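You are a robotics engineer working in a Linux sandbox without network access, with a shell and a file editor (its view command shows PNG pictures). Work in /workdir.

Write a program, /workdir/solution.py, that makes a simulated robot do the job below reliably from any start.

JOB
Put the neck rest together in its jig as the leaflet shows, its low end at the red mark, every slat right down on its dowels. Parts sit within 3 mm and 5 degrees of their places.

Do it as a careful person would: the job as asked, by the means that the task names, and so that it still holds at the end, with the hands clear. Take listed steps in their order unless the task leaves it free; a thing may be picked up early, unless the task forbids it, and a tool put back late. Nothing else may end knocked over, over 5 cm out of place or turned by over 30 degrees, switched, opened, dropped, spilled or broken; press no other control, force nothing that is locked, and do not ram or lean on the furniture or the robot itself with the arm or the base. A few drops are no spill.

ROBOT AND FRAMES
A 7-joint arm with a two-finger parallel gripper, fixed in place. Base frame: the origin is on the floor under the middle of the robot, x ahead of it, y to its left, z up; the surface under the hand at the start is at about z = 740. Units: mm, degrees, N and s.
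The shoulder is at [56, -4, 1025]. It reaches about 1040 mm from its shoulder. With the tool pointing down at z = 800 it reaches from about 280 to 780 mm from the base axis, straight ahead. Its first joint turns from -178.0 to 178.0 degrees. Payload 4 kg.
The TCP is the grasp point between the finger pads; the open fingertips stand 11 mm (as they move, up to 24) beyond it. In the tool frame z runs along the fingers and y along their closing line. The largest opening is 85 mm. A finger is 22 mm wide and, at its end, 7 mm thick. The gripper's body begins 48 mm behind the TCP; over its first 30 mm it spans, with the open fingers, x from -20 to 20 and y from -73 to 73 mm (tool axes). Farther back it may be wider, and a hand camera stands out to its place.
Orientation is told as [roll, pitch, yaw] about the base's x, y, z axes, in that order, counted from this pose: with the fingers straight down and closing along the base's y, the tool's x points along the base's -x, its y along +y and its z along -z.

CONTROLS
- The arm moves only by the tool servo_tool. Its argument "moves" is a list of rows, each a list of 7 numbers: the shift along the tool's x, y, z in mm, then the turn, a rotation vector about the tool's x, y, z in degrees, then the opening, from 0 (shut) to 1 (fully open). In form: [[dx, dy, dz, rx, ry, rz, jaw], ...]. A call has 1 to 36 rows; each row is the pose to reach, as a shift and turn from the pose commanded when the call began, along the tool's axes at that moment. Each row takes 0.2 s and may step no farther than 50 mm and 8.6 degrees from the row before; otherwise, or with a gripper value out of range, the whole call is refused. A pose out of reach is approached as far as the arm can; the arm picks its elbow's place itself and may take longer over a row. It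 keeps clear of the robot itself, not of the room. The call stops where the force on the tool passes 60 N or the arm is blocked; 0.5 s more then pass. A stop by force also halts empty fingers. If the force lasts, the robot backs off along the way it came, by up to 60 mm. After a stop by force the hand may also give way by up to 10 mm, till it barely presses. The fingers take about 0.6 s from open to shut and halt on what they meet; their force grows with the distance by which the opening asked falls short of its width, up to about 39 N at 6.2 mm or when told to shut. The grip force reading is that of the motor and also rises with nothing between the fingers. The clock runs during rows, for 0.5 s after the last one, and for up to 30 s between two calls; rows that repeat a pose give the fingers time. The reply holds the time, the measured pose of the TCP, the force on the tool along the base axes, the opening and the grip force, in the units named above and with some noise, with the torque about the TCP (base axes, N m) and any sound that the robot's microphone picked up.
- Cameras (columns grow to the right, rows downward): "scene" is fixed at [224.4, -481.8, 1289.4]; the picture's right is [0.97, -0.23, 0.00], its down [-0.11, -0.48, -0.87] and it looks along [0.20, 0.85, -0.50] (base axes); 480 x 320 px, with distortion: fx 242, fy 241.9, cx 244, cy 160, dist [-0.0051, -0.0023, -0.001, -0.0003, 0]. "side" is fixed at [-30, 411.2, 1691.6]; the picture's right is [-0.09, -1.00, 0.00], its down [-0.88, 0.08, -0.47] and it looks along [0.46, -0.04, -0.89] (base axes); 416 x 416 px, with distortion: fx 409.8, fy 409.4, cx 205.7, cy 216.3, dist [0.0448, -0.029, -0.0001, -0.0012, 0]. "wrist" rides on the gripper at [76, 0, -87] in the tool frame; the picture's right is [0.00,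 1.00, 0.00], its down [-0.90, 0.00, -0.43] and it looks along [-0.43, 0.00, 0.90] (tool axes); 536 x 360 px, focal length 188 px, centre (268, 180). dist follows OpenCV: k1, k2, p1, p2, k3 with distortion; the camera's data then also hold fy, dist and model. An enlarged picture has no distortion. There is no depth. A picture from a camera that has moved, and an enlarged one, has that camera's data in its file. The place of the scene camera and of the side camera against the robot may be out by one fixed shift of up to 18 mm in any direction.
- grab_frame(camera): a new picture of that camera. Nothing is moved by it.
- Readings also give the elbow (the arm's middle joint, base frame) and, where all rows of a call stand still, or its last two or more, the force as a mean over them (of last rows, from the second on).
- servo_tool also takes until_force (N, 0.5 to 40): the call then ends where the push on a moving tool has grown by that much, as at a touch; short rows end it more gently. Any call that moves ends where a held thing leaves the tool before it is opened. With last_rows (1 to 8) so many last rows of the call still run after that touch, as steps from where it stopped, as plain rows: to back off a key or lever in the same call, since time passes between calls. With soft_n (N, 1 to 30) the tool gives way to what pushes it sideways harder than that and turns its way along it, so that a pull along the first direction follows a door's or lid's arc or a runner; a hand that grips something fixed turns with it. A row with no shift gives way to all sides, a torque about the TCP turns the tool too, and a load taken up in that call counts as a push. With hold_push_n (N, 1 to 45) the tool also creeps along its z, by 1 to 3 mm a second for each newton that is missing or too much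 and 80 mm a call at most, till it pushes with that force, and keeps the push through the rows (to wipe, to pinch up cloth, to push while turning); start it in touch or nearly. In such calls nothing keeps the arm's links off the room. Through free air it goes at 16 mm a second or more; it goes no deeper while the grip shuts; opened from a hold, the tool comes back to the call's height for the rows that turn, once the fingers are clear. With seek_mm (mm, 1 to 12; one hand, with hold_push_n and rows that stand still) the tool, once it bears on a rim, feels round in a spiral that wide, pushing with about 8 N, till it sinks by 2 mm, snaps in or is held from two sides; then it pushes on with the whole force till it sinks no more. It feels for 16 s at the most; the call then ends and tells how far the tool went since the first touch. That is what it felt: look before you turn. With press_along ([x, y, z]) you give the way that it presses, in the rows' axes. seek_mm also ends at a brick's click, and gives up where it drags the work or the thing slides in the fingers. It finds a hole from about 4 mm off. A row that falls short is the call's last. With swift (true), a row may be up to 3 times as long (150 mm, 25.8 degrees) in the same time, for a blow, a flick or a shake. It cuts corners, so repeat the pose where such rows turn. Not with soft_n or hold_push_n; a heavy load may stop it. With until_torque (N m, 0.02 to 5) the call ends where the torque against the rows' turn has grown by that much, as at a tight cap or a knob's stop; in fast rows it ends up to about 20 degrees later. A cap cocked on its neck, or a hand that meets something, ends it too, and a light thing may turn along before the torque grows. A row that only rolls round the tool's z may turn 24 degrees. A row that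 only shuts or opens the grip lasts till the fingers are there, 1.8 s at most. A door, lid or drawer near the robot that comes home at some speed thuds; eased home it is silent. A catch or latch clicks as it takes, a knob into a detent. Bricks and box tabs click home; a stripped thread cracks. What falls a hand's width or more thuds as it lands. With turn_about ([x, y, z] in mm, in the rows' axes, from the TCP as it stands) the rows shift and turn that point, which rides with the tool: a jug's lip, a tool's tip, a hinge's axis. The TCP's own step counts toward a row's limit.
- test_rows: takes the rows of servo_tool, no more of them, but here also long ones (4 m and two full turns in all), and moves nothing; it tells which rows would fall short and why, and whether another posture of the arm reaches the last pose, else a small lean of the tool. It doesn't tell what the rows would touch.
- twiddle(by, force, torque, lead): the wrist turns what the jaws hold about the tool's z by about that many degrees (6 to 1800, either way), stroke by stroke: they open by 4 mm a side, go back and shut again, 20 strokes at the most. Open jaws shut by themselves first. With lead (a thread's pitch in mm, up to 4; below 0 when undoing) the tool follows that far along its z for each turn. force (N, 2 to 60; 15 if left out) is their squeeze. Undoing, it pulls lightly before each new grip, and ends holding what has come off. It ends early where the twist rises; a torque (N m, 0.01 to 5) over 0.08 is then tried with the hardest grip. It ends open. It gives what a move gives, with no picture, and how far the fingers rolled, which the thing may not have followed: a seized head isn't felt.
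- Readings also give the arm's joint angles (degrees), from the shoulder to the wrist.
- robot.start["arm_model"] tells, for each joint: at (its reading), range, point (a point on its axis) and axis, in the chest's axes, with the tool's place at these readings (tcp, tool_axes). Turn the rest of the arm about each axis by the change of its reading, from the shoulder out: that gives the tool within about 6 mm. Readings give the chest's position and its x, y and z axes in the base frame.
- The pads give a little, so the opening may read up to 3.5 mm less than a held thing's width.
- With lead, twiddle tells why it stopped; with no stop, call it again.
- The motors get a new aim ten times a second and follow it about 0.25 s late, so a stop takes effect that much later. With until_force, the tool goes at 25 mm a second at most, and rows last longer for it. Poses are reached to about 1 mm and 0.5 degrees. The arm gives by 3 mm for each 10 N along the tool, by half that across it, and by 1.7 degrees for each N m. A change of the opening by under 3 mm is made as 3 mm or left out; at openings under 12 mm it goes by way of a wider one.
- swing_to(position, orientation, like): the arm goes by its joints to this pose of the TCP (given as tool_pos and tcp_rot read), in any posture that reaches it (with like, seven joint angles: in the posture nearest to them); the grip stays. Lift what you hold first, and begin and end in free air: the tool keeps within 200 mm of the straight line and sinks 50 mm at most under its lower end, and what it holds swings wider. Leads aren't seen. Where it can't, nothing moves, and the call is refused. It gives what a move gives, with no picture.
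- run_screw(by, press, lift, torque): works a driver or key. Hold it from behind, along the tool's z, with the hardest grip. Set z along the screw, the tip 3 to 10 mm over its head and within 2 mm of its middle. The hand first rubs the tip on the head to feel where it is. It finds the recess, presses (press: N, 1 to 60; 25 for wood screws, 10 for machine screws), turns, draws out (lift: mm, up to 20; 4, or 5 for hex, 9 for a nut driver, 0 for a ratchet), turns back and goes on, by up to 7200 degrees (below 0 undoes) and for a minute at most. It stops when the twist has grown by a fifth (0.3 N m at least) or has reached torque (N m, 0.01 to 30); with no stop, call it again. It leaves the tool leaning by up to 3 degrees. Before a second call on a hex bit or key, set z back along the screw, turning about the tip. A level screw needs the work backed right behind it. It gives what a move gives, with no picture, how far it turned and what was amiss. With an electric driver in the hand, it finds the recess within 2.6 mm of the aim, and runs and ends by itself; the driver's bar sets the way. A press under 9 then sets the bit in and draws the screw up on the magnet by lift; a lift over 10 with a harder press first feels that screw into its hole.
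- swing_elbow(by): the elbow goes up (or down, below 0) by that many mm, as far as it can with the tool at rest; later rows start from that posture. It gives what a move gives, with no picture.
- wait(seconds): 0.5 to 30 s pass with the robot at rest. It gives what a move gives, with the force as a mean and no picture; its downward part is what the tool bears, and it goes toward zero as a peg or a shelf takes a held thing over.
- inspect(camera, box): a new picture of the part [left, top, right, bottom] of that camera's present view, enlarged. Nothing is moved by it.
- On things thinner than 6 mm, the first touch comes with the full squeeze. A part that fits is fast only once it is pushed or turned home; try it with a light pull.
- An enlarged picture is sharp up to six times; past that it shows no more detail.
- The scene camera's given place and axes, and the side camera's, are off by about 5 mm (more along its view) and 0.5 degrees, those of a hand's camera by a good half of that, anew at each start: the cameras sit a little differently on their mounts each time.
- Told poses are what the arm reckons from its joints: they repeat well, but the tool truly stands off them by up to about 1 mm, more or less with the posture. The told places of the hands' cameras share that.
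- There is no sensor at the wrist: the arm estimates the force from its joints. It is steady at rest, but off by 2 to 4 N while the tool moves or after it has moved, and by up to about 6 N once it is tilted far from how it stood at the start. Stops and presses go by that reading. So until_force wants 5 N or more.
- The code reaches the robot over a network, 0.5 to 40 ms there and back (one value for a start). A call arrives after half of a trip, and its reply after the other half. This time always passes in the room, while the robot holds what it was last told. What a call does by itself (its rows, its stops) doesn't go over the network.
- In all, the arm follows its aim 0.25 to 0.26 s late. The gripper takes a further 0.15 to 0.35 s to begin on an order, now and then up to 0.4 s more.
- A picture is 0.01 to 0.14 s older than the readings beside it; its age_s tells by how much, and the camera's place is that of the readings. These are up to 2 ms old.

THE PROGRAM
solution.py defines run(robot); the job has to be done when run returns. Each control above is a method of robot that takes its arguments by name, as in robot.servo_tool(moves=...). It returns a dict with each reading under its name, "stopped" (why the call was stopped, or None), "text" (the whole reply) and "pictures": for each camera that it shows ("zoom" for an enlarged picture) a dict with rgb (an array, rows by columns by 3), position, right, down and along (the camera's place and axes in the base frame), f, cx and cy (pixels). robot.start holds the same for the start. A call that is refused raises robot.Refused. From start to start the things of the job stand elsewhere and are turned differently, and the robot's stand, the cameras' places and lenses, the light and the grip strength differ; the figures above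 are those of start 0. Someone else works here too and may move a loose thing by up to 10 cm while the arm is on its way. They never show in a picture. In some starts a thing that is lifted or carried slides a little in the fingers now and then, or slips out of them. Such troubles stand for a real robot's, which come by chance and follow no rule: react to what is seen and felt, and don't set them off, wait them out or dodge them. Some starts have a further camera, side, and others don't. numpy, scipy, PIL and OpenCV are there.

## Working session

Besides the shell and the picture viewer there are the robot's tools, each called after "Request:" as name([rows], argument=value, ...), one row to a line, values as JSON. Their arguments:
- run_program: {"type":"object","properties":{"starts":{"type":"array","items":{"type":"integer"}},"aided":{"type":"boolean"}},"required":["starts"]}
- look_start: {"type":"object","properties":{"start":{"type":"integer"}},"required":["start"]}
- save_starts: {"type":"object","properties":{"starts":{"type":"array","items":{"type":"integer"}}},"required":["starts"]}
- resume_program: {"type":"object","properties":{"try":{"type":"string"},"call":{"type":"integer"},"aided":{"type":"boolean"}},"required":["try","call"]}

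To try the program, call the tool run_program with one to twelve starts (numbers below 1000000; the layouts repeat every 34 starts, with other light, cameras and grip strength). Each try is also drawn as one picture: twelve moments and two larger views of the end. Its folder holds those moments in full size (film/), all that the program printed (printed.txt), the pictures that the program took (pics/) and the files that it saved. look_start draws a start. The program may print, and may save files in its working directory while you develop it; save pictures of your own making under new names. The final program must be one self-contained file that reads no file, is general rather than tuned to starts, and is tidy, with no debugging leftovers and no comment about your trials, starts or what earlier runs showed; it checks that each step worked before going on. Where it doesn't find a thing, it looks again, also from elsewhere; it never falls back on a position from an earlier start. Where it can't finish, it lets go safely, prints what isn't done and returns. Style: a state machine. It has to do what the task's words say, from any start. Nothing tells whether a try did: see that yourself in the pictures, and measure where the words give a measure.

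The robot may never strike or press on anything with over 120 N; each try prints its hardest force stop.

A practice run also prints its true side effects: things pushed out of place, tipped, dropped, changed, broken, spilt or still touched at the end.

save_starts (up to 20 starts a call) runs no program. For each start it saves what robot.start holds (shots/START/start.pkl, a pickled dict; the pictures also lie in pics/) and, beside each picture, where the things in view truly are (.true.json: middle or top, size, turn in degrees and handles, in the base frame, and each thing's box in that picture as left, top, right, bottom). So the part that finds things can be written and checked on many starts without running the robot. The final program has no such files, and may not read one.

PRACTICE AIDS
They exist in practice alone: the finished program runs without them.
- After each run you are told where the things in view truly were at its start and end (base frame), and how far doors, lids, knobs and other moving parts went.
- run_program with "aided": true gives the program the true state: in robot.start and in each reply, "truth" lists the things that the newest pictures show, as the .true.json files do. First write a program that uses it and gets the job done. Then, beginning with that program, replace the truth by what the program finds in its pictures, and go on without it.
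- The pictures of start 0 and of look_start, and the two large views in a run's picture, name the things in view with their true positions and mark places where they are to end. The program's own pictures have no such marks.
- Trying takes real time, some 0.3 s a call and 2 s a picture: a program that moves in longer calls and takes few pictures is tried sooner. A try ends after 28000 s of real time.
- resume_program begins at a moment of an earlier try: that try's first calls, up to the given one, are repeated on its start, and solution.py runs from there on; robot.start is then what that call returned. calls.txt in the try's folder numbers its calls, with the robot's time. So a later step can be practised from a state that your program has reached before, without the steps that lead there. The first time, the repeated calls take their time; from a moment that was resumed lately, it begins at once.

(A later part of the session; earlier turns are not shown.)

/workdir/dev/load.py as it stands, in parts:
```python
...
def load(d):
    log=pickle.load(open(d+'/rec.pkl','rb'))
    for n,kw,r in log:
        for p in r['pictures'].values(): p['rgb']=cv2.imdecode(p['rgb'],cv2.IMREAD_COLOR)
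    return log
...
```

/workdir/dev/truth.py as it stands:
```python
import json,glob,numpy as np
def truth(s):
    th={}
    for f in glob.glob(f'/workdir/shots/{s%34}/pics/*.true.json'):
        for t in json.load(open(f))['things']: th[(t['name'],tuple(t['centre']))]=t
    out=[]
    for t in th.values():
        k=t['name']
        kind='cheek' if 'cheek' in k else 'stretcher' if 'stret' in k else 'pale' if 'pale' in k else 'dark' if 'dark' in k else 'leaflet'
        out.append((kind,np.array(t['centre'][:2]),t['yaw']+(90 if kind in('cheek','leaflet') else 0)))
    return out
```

```bash
cd /workdir && cat dev/load.py dev/calls.py dev/pp.py dev/t3.py; ls runs shots | head -80; cat runs/016_start5/debug.txt | cut -c1-220 | head -90
```

```text
import sys,pickle,glob,re,numpy as np,cv2
sys.path.insert(0,'/workdir/dev')
from core import *
from truth import truth
np.set_printoptions(precision=2,suppress=True,linewidth=200)
def load(d):
    log=pickle.load(open(d+'/rec.pkl','rb'))
    for n,kw,r in log:
        for p in r['pictures'].values(): p['rgb']=cv2.imdecode(p['rgb'],cv2.IMREAD_COLOR)
    return log
def pics(log):
    out=[];op=85
    for n,kw,r in log:
        op=r.get('gripper_width',op)
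        if n in('inspect','grab_frame'):
            out.append((list(r['pictures'].values())[0],op))
    return out
def calib(d):
    t=open(d+'/debug.txt').read() if glob.glob(d+'/debug.txt') else open(d+'/printed.txt').read()
    m=re.search(r'jig \[(.*?)\] (\S+) \[(.*?)\]',t)
    return level_pose(*map(float,m[1].split()),float(m[2])),nudge(np.array(list(map(float,m[3].split()))))
def true_parts(s):
    return [Part(k,level_pose(*xy,740,yaw)) for k,xy,yaw in truth(s) if k!='leaflet']
def draw(view,items,scale=2,colour=(0,255,0)):
    img=np.clip(np.exp(view.colour)-20,0,255).astype(np.uint8)[...,::-1]
    img=cv2.resize(img,None,fx=scale,fy=scale,interpolation=cv2.INTER_CUBIC)
    for it in items:
        shape,place=it[:2]; c=it[2] if len(it)>2 else colour
        e=Edges(view,shape,place,1)
        for p in e.pixels: cv2.circle(img,tuple(np.round(((p+.5)*scale-.5)*16).astype(int).tolist()),12,c,-1,cv2.LINE_AA,4)
    return img
import sys,pickle,numpy as np
np.set_printoptions(precision=2,suppress=True,linewidth=220)
log=pickle.load(open(sys.argv[1]+'/rec.pkl','rb'))
for i in range(int(sys.argv[2]),min(int(sys.argv[3]),len(log))):
    n,kw,r=log[i]
    if 'tool_pos' in r:
        print(i+1,n,r['time'],len(kw.get('moves',[])),np.array(kw.get('moves',[[0]])[-1]),{k:v for k,v in kw.items() if k!='moves'},r['tool_pos'],r['tcp_rot'],r['contact_force'],r['gripper_width'],r['grasp_force'],r['stopped'],*([r['joint angles']] if len(sys.argv)>4 else []))
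    else: print(i+1,n,{k:v for k,v in kw.items() if k!='moves'},r['text'][:150] if n=='test_rows' else '')
from load import *
out=[]
for a in sys.argv[1:]:
    d,idx=a.split(':'); log=load('runs/'+d)
    for i in map(int,idx.split(',')):
        r=log[i-1][2]
        im=list(r['pictures'].values())[0]['rgb'][...,::-1].copy(); im=cv2.resize(im,(536,360))
        cv2.putText(im,f'{d}:{i}',(5,15),0,0.5,(255,0,0),1); out.append(im)
out+=[out[0]*0]*(-len(out)%3)
cv2.imwrite('view/a.png',np.vstack([np.hstack(out[i:i+3]) for i in range(0,len(out),3)]))
from load import *
import time
out=[]
for d,idx,near in (('runs/016_start3',(43,45,47),(398,441)),('runs/016_start7',(59,61,64),(532,30))):
    log=load(d); jig,m=calib(d); s=int(d.split('start')[1])
    vs=[View(log[i-1][2]['pictures']['zoom'],m,30) for i in idx]
    known=true_parts(s)
    gone=min((p for p in known if p.kind=='stretcher'),key=lambda p:norm(p.pose[:3,3]-jig[:3,3])); known.remove(gone)
    t=time.time()
    g=Silhouettes(vs,'stretcher',known).likeliest(np.array(near,float),740,6); print(time.time()-t)
    p=find_astray(vs,'stretcher',np.array(near,float),740,known); print(time.time()-t, p and p.middle)
    out.append(np.hstack([draw(v,[(STRETCHER,g[0],(255,0,0))]+([(STRETCHER,p.pose)] if p else []),1) for v in vs]))
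cv2.imwrite('view/a.png',np.vstack(out))
runs:
003_start0
004_start5
005_start5
006_start5
007_start0
008_start1
008_start6
008_start9
009_start1
010_start34
010_start35
010_start40
010_start43
010_start45
010_start47
010_start48
010_start64
011_start5
012_start5
013_start34
014_start5
015_start10
015_start2
015_start3
015_start4
015_start5
015_start7
016_start10
016_start12
016_start14
016_start2
016_start3
016_start4
016_start5
016_start7

shots:
0
1
10
11
12
13
14
15
16
17
18
19
2
20
21
22
23
24
25
26
27
28
29
3
30
31
32
33
4
5
6
7
8
9
[19] jig0 [ 474.56 -149.29  753.02] -0.02 [-1.85  1.17  7.3   0.16  0.02 -0.  ] [0.7  0.66]
[22] jig [ 474.54 -149.28  751.53] -0.03 [-1.87  0.79  8.7   0.17  0.02  0.  ] [0.7  0.66]
[34] survey [('pale', [-19.0, 278.0, -12.0]), ('dark', [-5.0, 341.0, -12.0]), ('stretcher', [-45.0, 167.0, -12.0]), ('stretcher', [-40.0, 219.0, -12.0]), ('cheek', [-15.0, 464.0, -12.0]), ('dark', [-38.0, -365.0, -12.0])
[34] == step 0 stretcher [434.75  70.08 739.53] [ 7.45 -0.   38.33] 26.0 3.1 True
[36] approach [ 0.08  0.1  -0.   -0.   -0.   -0.06] 0.42
[38] approach [-0.27  0.22  0.   -0.    0.   -0.11] 0.41
[39] down [-0.36 -0.34  0.15  0.16  0.2  -0.18] 26.0
[40] shut 16.1 26.2 [ 1.7   2.01 -1.62] [-0.2  -0.34 -0.   -0.1   0.1   0.3 ]
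[41] taken [ 0.07 -1.04 -0.    0.   -0.   -0.14] 0.38 vs plan [-0.29 -0.17  0.07  0.07 -0.13  0.12] free [-0.73  0.02  0.24 -0.   -1.   -0.01]
[41] HELD stretcher [435.11  70.24 753.55] 178.32 nan
[41]    truth notched stretcher in part [-0.89  0.21  0.45] in tool [ 0.99  0.21 -0.15] -2.0 0
[43] in hand [ 0.3   0.03  0.62 -0.   -0.13 -0.1 ] 0.53 16.1 moved 0.36
[43] HELD stretcher [ 545.81 -148.77  791.44] 90.48 nan
[43]    truth notched stretcher in part [-0.22  0.81  0.56] in tool [ 0.39  0.81 -0.47] -89.0 0
[47] entry [ 0.84  0.23 12.9  -0.12 -0.23  0.2 ]
[48] insert False [-0.26 -0.42 -0.36 -0.21  0.08  0.14] [2.7 0.9 2.4] [10.5, 45.3, 25.2, 98.6, 0.6, 36.2, -83.0]
[49] in hand [ 0.57  0.03  0.98  0.   -0.19 -0.17] 0.55 16.1 moved 0.67
[49] HELD stretcher [ 544.9  -149.55  765.17] 90.11 nan
[49]    truth notched stretcher in part [-0.45 -0.1   0.83] in tool [ 0.68 -0.1  -0.65] -90.0 0
[50] released 23.9 [ 2.4   0.87 -0.72]
[54] pressed -0.14
[56] verify [ 0.36  0.07 -0.    0.   -0.    0.05] 0.54 free [ 0.27  0.09 -0.87  0.01 -0.02  0.05]
[56] == step 1 stretcher [429.48  17.35 739.53] [-4.19  0.   37.66] 26.0 4.04 True
[58] approach [ 0.01 -0.17 -0.   -0.    0.    0.05] 0.31
[60] approach [-0.13 -0.21 -0.    0.    0.   -0.13] 0.38
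[61] down [ 0.42 -0.06  0.06  0.12 -0.   -0.09] 26.0
[62] shut 16.1 25.6 [ 0.97  2.17 -0.67] [ 0.56 -0.06 -0.12  0.22 -0.   -0.09]
[63] taken [ 0.62  0.79 -0.   -0.    0.    0.15] 0.29 vs plan [ 0.38  0.08 -0.21 -0.19 -0.02 -0.05] free [-0.12  0.01  0.68 -0.01  1.25 -0.02]
[63] HELD stretcher [430.26  17.25 753.53] 0.38 0.31
[63]    truth notched stretcher in part [-0.26 -0.25  0.47] in tool [-0.17  0.24 -0.51] 0.0 0
[65] in hand [-0.29 -0.02  0.69  0.01 -0.02 -0.01] 0.53 16.1 moved 0.54
[65] HELD stretcher [ 404.44 -149.34  791.55] -89.72 0.38
[65]    truth notched stretcher in part [ 0.66 -0.44  0.45] in tool [ 0.73  0.44 -0.33] -90.0 0
[66] entry [ 0.39  0.27 13.09  0.3   0.18 -0.04]
[67] insert True [ 0.65  0.57  4.    0.    0.08 -0.09] [ 1.8  1.1 -1.6] [7.8, 34.4, 31.6, 123.8, -19.8, 23.8, -53.4]
[68] in hand [-0.8  -0.02  0.89  0.02  1.88  0.1 ] 0.53 16.1 moved 2.77
[68] HELD stretcher [ 405.11 -149.92  769.52] -90.12 0.32
[68]    truth notched stretcher in part [ 0.08 -0.11  0.48] in tool [ 0.16  0.11 -0.46] -90.0 2
[69] insert2 False [ 0.85  0.54  0.05  0.1  -0.52 -0.07] [2.9 2.4 3.7]
[70] released 23.9 [ 1.46  1.58 -0.92]
[74] pressed -0.33
[76] verify [-0.36  0.1  -0.    0.    0.    0.05] 0.51 free [-0.2   0.22 -0.69  0.25  0.15  0.06]
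[76] == step 2 cheek [423.8  240.57 739.53] [17.6   0.   58.82] 30.0 4.44 True
[78] approach [ 0.73 -0.24 -0.    0.    0.   -0.04] 0.4
[80] approach [-0.   -0.15  0.    0.   -0.   -0.03] 0.36
[81] down [-0.02  0.24 -0.06 -0.18 -0.1  -0.05] 29.9
[82] shut 20.0 25.4 [ 0.08  2.6  -0.95] [ 0.14  0.14 -0.22 -0.08 -0.1  -0.05]
[83] taken [ 0.14  0.55  0.   -0.   -0.   -0.  ] 0.4 vs plan [ 0.36  0.18 -0.23  0.07 -0.09 -0.04] free [-0.29 -0.    0.39 -0.01  0.16 -0.  ]
[83] HELD cheek [424.87 240.17 792.61] 2.02 nan
[83]    truth dowelled cheek in part [ 0.12 -0.18  0.39] in tool [ 0.24  0.18 -0.33] -88.0 0
[86] in hand [-0.24 -0.    0.13 -0.    0.14  0.01] 0.36 20.0 moved 0.26
[86] HELD cheek [ 475.16 -248.28  847.21] 0.26 nan
[86]    truth dowelled cheek in part [-0.17 -0.71  0.79] in tool [ 0.08  0.72 -0.8 ] -90.0 0
[87] entry [-0.44 -0.06 30.95 -0.02  0.01 -0.15]
[88] insert False [ 0.27 -0.39 -0.08 -0.02 -0.09 -0.05] [0.7 2.7 1.8] [-49.6, 37.4, -18.7, 110.4, 2.5, 18.8, 33.7]
[89] in hand [-0.1  -0.    0.14  0.01  0.13  0.01] 0.38 20.0 moved 0.18
[89] HELD cheek [ 474.77 -249.29  804.48] -0.08 nan
[89]    truth dowelled cheek in part [ 0.23 -0.71  0.52] in tool [ 0.38  0.71 -0.42] -90.0 0
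[90] released 28.3 [ 1.98  2.38 -1.8 ]
[93] verify [ 0.05  0.17  0.    0.    0.   -0.07] 0.36 free [-0.13  0.27  0.22  0.09  0.17 -0.03]
[93] == step 3 cheek [460.17 314.75 739.53] [17.6   0.   58.82] 30.0 5.16 True
[95] approach [ 0.45 -0.58 -0.    0.    0.    0.02] 0.33
[97] approach [ 0.08  0.07  0.    0.   -0.   -0.02] 0.33
[101] down [-0.91  0.56  0.18 -0.11  0.1   0.04] 30.4
[102] shut 20.0 26.1 [ 0.68  2.43 -0.16] [-0.93  0.45 -0.04 -0.11  0.2   0.04]
[103] taken [-0.13 -0.15  0.    0.    0.   -0.  ] 0.37 vs plan [ 0.7   0.17  0.16  0.03  0.17 -0.01] free [-0.41 -0.01  0.37  0.01  0.24  0.01]
[103] HELD cheek [460.76 313.99 792.4 ] 5.96 nan
[103]    truth dowelled cheek in part [ 0.24 -0.01  0.6 ] in tool [ 0.42  0.02 -0.49] -84.0 0
[105] in hand [-0.16 -0.01  0.22  0.01  0.06  0.  ] 0.42 20.0 moved 0.15
[105] HELD cheek [475.67 -48.16 847.33] -0.04 nan
[105]    truth dowelled cheek in part [-0.67 -0.84  0.67] in tool [-0.43  0.84 -0.84] -90.0 0
[106] entry [-0.01 -1.   31.38 -0.06  0.07 -0.02]
[107] insert False [ 0.09 -0.19 -0.15 -0.16 -0.03 -0.05] [0.4 0.1 2. ] [-24.0, 31.8, -20.9, 125.3, 54.2, 10.6, -44.7]
[108] in hand [-0.15 -0.02  0.32  0.03  0.05 -0.03] 0.42 20.0 moved 0.38
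[108] HELD cheek [474.58 -48.96 804.4 ] -0.08 nan
[108]    truth dowelled cheek in part [-0.58 -0.04  0.6 ] in tool [-0.36  0.04 -0.75] -90.0 0
[109] released 28.3 [ 1.67  1.93 -1.61]
[112] verify [-0.54  0.37  0.   -0.    0.    0.  ] 0.36 free [-0.88  0.25  0.05 -0.11  0.35 -0.03]
[112] contorted [-108.2, 11.0, -104.5, 118.8, 12.0, 49.6, -1.8]
[114] straightened [-20.9, 17.5, -1.3, 77.2, 0.3, 85.3, 19.5] None
[114] == step 4 pale [ 429.01 -332.09  739.53] [ 7.26 -0.   27.75] 39.0 2.52 True
[116] approach [ 0.35  0.06 -0.   -0.   -0.    0.07] 0.54
[118] approach [-0.92  0.06  0.    0.    0.   -0.02] 0.38
[119] down [-0.6   0.64 -0.01  0.01 -0.1  -0.03] 40.3
[120] shut 29.1 25.4 [ 1.16  1.85 -1.01] [-0.57  0.64 -0.11 -0.11 -0.1   0.35]
[121] taken [ 0.15  0.2   0.    0.    0.   -0.06] 0.44 vs plan [-0.69 -0.09 -0.29  0.03  0.13  0.28] free [ 0.09 -0.    0.46  0.   -0.22 -0.  ]
[121] HELD pale [ 429.58 -332.85  746.65] 175.58 0.56
[121]    truth pale drilled slat in part [0.57 0.19 1.35] in tool [-0.12  0.19 -1.46] -4.0 0
[123] in hand [ 0.21 -0.04  0.09  0.01  0.   -0.05] 0.38 29.1 moved 0.23
[123] HELD pale [ 355.42 -148.96  824.06] 90.27 4.03
```

View /workdir/start0/pics/000_side.png

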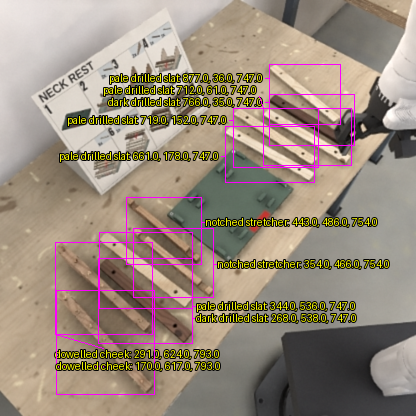

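```bash
cd /workdir && python3 -c "
import pickle
s=pickle.load(open('shots/0/start.pkl','rb'))
m=s['arm_model']
for k,v in m.items(): print(k,v)
"; grep -h TROUBLE runs/01[56]_*/debug.txt | cut -c1-330; for d in runs/016_*; do echo $d; cat $d/printed.txt | head -5; done; cat dev/truth.py dev/leaf.py
```

```text
at [-43.47, 23.13, -79.31, 89.49, 22.71, 86.12, 143.51]
range [[-175.0, 175.0], [-126.0, 126.0], [-175.0, 175.0], [2.0, 145.0], [-175.0, 175.0], [-117.0, 117.0], [-175.0, 175.0]]
point [[60.0, 0.0, -128.4], [56.3, -3.9, 0.0], [111.9, -65.4, 193.5], [168.5, -117.4, 389.4], [332.3, 11.1, 378.4], [417.2, 74.1, 371.6], [417.5, 74.7, 204.1]]
axis [[0.0, 0.0, 1.0], [0.6879, 0.7258, 0.0], [-0.2851, 0.2702, -0.9196], [-0.5283, 0.7562, 0.386], [-0.8023, -0.5934, 0.0646], [-0.5946, 0.804, 0.0008], [-0.002, -0.0025, 1.0]]
slides [False, False, False, False, False, False, False]
tcp [417.7, 75.0, 62.1]
tool_axes [[-1.0, 0.0, -0.002], [0.0, 1.0, 0.0025], [0.002, 0.0025, -1.0]]
[46] TROUBLE insert it does not go in time: 83.2 | tool_pos: [546.2, -142.4, 790.7] | tcp_rot: [-0.1, 18.0, 89.9] | contact_force: [3.1, 1.1, 12.2] | moment: [-0.01, 0.01, 0.01] | gripper_width: 16.0 | grasp_force: 35.9 | joint angles: [150.0, -49.0, 144.5, 98.4, 58.4, 54.4, -127.2] | elbow: [341.0, -143.1, 1304.0] | joints allo
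[233] TROUBLE approach the part is no longer where it was seen time: 394.7 | tool_pos: [740.2, -52.4, 790.0] | tcp_rot: [0.0, 18.4, -143.4] | contact_force: [1.1, 0.6, 0.2] | mean force: [1.26, 0.45, 0.01] | moment: [-0.26, 0.17, 0.05] | gripper_width: 40.0 | grasp_force: 0.1 | joint angles: [-7.5, 56.3, 6.3, 67.5, -26.0, 46.5, 
[268] TROUBLE release a move fell short (out of reach or blocked) time: 455.0 | tool_pos: [517.2, 388.5, 905.2] | tcp_rot: [0.1, 18.3, 134.9] | contact_force: [2.1, 0.1, -0.3] | mean force: [2.01, 0.13, 0.02] | moment: [-0.29, 0.28, 0.0] | gripper_width: 0.0 | grasp_force: 18.6 | joint angles: [60.0, 47.8, 22.5, 64.8, 2.0, 69.7,
[284] TROUBLE choose no pale part can be taken time: 484.1 | tool_pos: [669.9, -77.8, 1133.2] | tcp_rot: [0.3, 20.0, -134.9] | contact_force: [2.4, 0.4, -1.1] | mean force: [2.61, 0.19, -0.69] | moment: [-0.16, 0.22, 0.11] | gripper_width: 30.0 | grasp_force: 0.0 | joint angles: [-19.3, 36.2, -8.6, 43.3, -11.6, 89.7, 56.8] | elb
[171] TROUBLE approach the part is no longer where it was seen time: 307.6 | tool_pos: [469.0, -345.4, 790.4] | tcp_rot: [0.3, 17.9, 178.1] | contact_force: [-0.8, -0.8, 1.9] | mean force: [-0.75, -0.83, 1.74] | moment: [0.14, -0.02, 0.1] | gripper_width: 40.0 | grasp_force: 0.0 | joint angles: [-64.2, 45.0, -25.9, 101.9, 14.0, 
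[69] TROUBLE approach a move fell short (out of reach or blocked) time: 120.5 | tool_pos: [267.2, 402.2, 964.3] | tcp_rot: [0.0, 15.7, 152.2] | contact_force: [1.8, -2.4, 0.9] | moment: [0.45, 0.1, -0.07] | gripper_width: 30.1 | grasp_force: 0.1 | joint angles: [111.3, 35.6, 62.5, 93.0, -16.9, 67.2, -76.0] | elbow: [-23.0, 235.9
[39] TROUBLE carry it slipped out of the fingers time: 73.0 | tool_pos: [391.3, 439.8, 813.7] | tcp_rot: [0.3, 18.0, -160.4] | contact_force: [-1.0, -1.5, -1.5] | moment: [0.27, -0.23, 0.02] | gripper_width: 0.0 | grasp_force: 30.7 | joint angles: [83.6, 44.5, 38.4, 100.5, -30.2, 30.2, -13.1] | elbow: [99.9, 294.8, 1322.2] | joi
[73] TROUBLE release a move fell short (out of reach or blocked) time: 133.3 | tool_pos: [520.6, 389.9, 816.1] | tcp_rot: [0.0, 17.2, 135.1] | contact_force: [0.0, 0.2, -2.3] | mean force: [-0.08, 0.19, -2.16] | moment: [0.01, -0.16, 0.04] | gripper_width: 23.9 | grasp_force: 0.0 | joint angles: [71.7, 60.6, 50.9, 70.3, -28.7, 6
[92] TROUBLE approach the part is no longer where it was seen time: 174.4 | tool_pos: [368.0, 445.9, 906.8] | tcp_rot: [0.2, 18.0, -134.8] | contact_force: [-1.4, -0.2, -0.7] | mean force: [-1.26, 0.11, -0.84] | moment: [0.09, -0.18, -0.14] | gripper_width: 20.0 | grasp_force: 0.1 | joint angles: [78.4, 30.4, 30.7, 100.4, -20.8,
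[111] TROUBLE approach the part is no longer where it was seen time: 212.9 | tool_pos: [368.0, 446.8, 908.3] | tcp_rot: [-0.2, 18.2, -134.9] | contact_force: [-0.5, -0.2, 0.4] | mean force: [-0.48, -0.02, 0.11] | moment: [-0.04, -0.14, -0.1] | gripper_width: 20.0 | grasp_force: 0.1 | joint angles: [74.9, 29.5, 25.7, 100.2, -16.8
[129] TROUBLE approach the part is no longer where it was seen time: 251.0 | tool_pos: [368.3, 445.9, 907.0] | tcp_rot: [0.1, 18.3, -134.9] | contact_force: [-1.4, -0.5, -1.9] | mean force: [-1.45, -0.33, -1.77] | moment: [0.22, -0.53, -0.25] | gripper_width: 20.0 | grasp_force: 0.0 | joint angles: [74.2, 29.4, 24.4, 100.5, -15.
[148] TROUBLE approach the part is no longer where it was seen time: 289.7 | tool_pos: [369.8, 447.5, 906.4] | tcp_rot: [0.1, 18.0, -135.1] | contact_force: [-2.0, 0.4, -1.0] | mean force: [-2.11, 0.42, -1.36] | moment: [0.11, -0.41, -0.18] | gripper_width: 20.0 | grasp_force: 0.1 | joint angles: [75.0, 30.0, 25.8, 99.9, -16.6, 
[242] TROUBLE carry it slipped out of the fingers time: 403.6 | tool_pos: [617.5, 116.0, 868.2] | tcp_rot: [0.0, 17.9, -135.9] | contact_force: [0.3, 0.3, -2.9] | moment: [0.13, 0.07, -0.14] | gripper_width: 0.0 | grasp_force: 26.0 | joint angles: [5.5, 36.4, -0.3, 93.3, -18.0, 37.5, 51.5] | elbow: [309.0, 19.0, 1363.8] | joints
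[55] TROUBLE carry it slipped out of the fingers time: 112.9 | tool_pos: [529.7, 23.1, 814.7] | tcp_rot: [0.4, 18.2, -105.0] | contact_force: [-1.0, 1.5, 0.4] | moment: [-0.29, -0.19, 0.05] | gripper_width: 0.0 | grasp_force: 23.2 | joint angles: [-33.4, 44.3, -37.7, 103.9, 12.8, 35.4, 69.9] | elbow: [299.1, -166.1, 1329.0] | jo
[93] TROUBLE approach the part is no longer where it was seen time: 196.1 | tool_pos: [447.7, 221.9, 803.7] | tcp_rot: [0.0, 17.5, 179.6] | contact_force: [0.2, 0.6, 0.3] | mean force: [0.41, 0.73, -0.04] | moment: [-0.21, 0.15, 0.14] | gripper_width: 25.9 | grasp_force: 0.2 | joint angles: [49.2, 33.1, 16.8, 120.9, 5.7, 13.0, -
[148] TROUBLE release it is not right down time: 301.8 | tool_pos: [544.2, 13.3, 839.2] | tcp_rot: [-0.2, 4.1, -90.4] | contact_force: [-0.5, -0.2, -2.6] | mean force: [-0.58, -0.2, -2.11] | moment: [0.08, -0.1, 0.13] | gripper_width: 0.0 | grasp_force: 23.4 | joint angles: [-33.8, 52.3, -58.6, 94.1, 45.5, 60.5, 52.3] | elbow: [
runs/016_start10
solution.py:1092: RuntimeWarning: invalid value encountered in arccos
  debug("HELD", job.part.kind, apply(held, Z * job.part.shape.height / 2), bearing(held[:3, 0]), np.degrees(np.arccos(held[2, 2])))
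Trouble: 0 insert it does not go in
runs/016_start12
solution.py:1092: RuntimeWarning: invalid value encountered in arccos
  debug("HELD", job.part.kind, apply(held, Z * job.part.shape.height / 2), bearing(held[:3, 0]), np.degrees(np.arccos(held[2, 2])))
Trouble: 10 approach the part is no longer where it was seen
Trouble: 10 release a move fell short (out of reach or blocked)
Trouble: 10 choose no pale part can be taken
runs/016_start14
solution.py:1092: RuntimeWarning: invalid value encountered in arccos
  debug("HELD", job.part.kind, apply(held, Z * job.part.shape.height / 2), bearing(held[:3, 0]), np.degrees(np.arccos(held[2, 2])))
Trouble: 7 approach the part is no longer where it was seen
runs/016_start2
solution.py:1092: RuntimeWarning: invalid value encountered in arccos
  debug("HELD", job.part.kind, apply(held, Z * job.part.shape.height / 2), bearing(held[:3, 0]), np.degrees(np.arccos(held[2, 2])))
Trouble: 2 approach a move fell short (out of reach or blocked)
Traceback (most recent call last):
runs/016_start3
Trouble: 0 carry it slipped out of the fingers
solution.py:1092: RuntimeWarning: invalid value encountered in arccos
  debug("HELD", job.part.kind, apply(held, Z * job.part.shape.height / 2), bearing(held[:3, 0]), np.degrees(np.arccos(held[2, 2])))
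Trouble: 0 release a move fell short (out of reach or blocked)
Trouble: 0 approach the part is no longer where it was seen
runs/016_start4
solution.py:1092: RuntimeWarning: invalid value encountered in arccos
  debug("HELD", job.part.kind, apply(held, Z * job.part.shape.height / 2), bearing(held[:3, 0]), np.degrees(np.arccos(held[2, 2])))
Trouble: 10 carry it slipped out of the fingers
runs/016_start5
solution.py:1092: RuntimeWarning: invalid value encountered in arccos
  debug("HELD", job.part.kind, apply(held, Z * job.part.shape.height / 2), bearing(held[:3, 0]), np.degrees(np.arccos(held[2, 2])))
runs/016_start7
solution.py:1092: RuntimeWarning: invalid value encountered in arccos
  debug("HELD", job.part.kind, apply(held, Z * job.part.shape.height / 2), bearing(held[:3, 0]), np.degrees(np.arccos(held[2, 2])))
Trouble: 0 carry it slipped out of the fingers
Trouble: 0 approach the part is no longer where it was seen
Trouble: 0 release it is not right down
import json,glob,numpy as np
def truth(s):
    th={}
    for f in glob.glob(f'/workdir/shots/{s%34}/pics/*.true.json'):
        for t in json.load(open(f))['things']: th[(t['name'],tuple(t['centre']))]=t
    out=[]
    for t in th.values():
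        k=t['name']
        kind='cheek' if 'cheek' in k else 'stretcher' if 'stret' in k else 'pale' if 'pale' in k else 'dark' if 'dark' in k else 'leaflet'
        out.append((kind,np.array(t['centre'][:2]),t['yaw']+(90 if kind in('cheek','leaflet') else 0)))
    return out
from load import *
out=[]
for d in sorted(glob.glob('runs/010*')+glob.glob('runs/015*')):
    s=int(d.split('start')[1]); P=pics(load(d))
    vs=[View(p,np.eye(4),o) for p,o in P[:13]]
    j0=find_jig(vs[0],752.)[0]
    best=None
    for v in vs:
        pts=apply(j0,box_corners((230,300),(-200,200),(0,200)))
        if apply(inverse(v.camera),pts)[:,2].min()<30: continue
        px=v.project(pts); H,W=v.open.shape
        q=np.clip(px,0,(W,H)); 
        inside=np.ptp(q,axis=0).prod()/np.ptp(px,axis=0).prod()
        a=np.ptp(q,axis=0).prod()*inside**4
        if best is None or a>best[0]: best=(a,v,q)
    a,v,px=best
    x0,y0=np.maximum(px.min(0)-25,0).astype(int); x1,y1=(px.max(0)+25).astype(int)
    c=(v.levels-20).astype(np.uint8)[y0:y1,x0:x1,::-1]
    c=cv2.resize(c,(400,260),interpolation=cv2.INTER_CUBIC); cv2.putText(c,str(s),(5,20),0,0.7,(0,0,255),2); out.append(c)
out+=[out[0]*0]*(-len(out)%4)
cv2.imwrite('view/a.png',np.vstack([np.hstack(out[i:i+4]) for i in range(0,len(out),4)]))
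```

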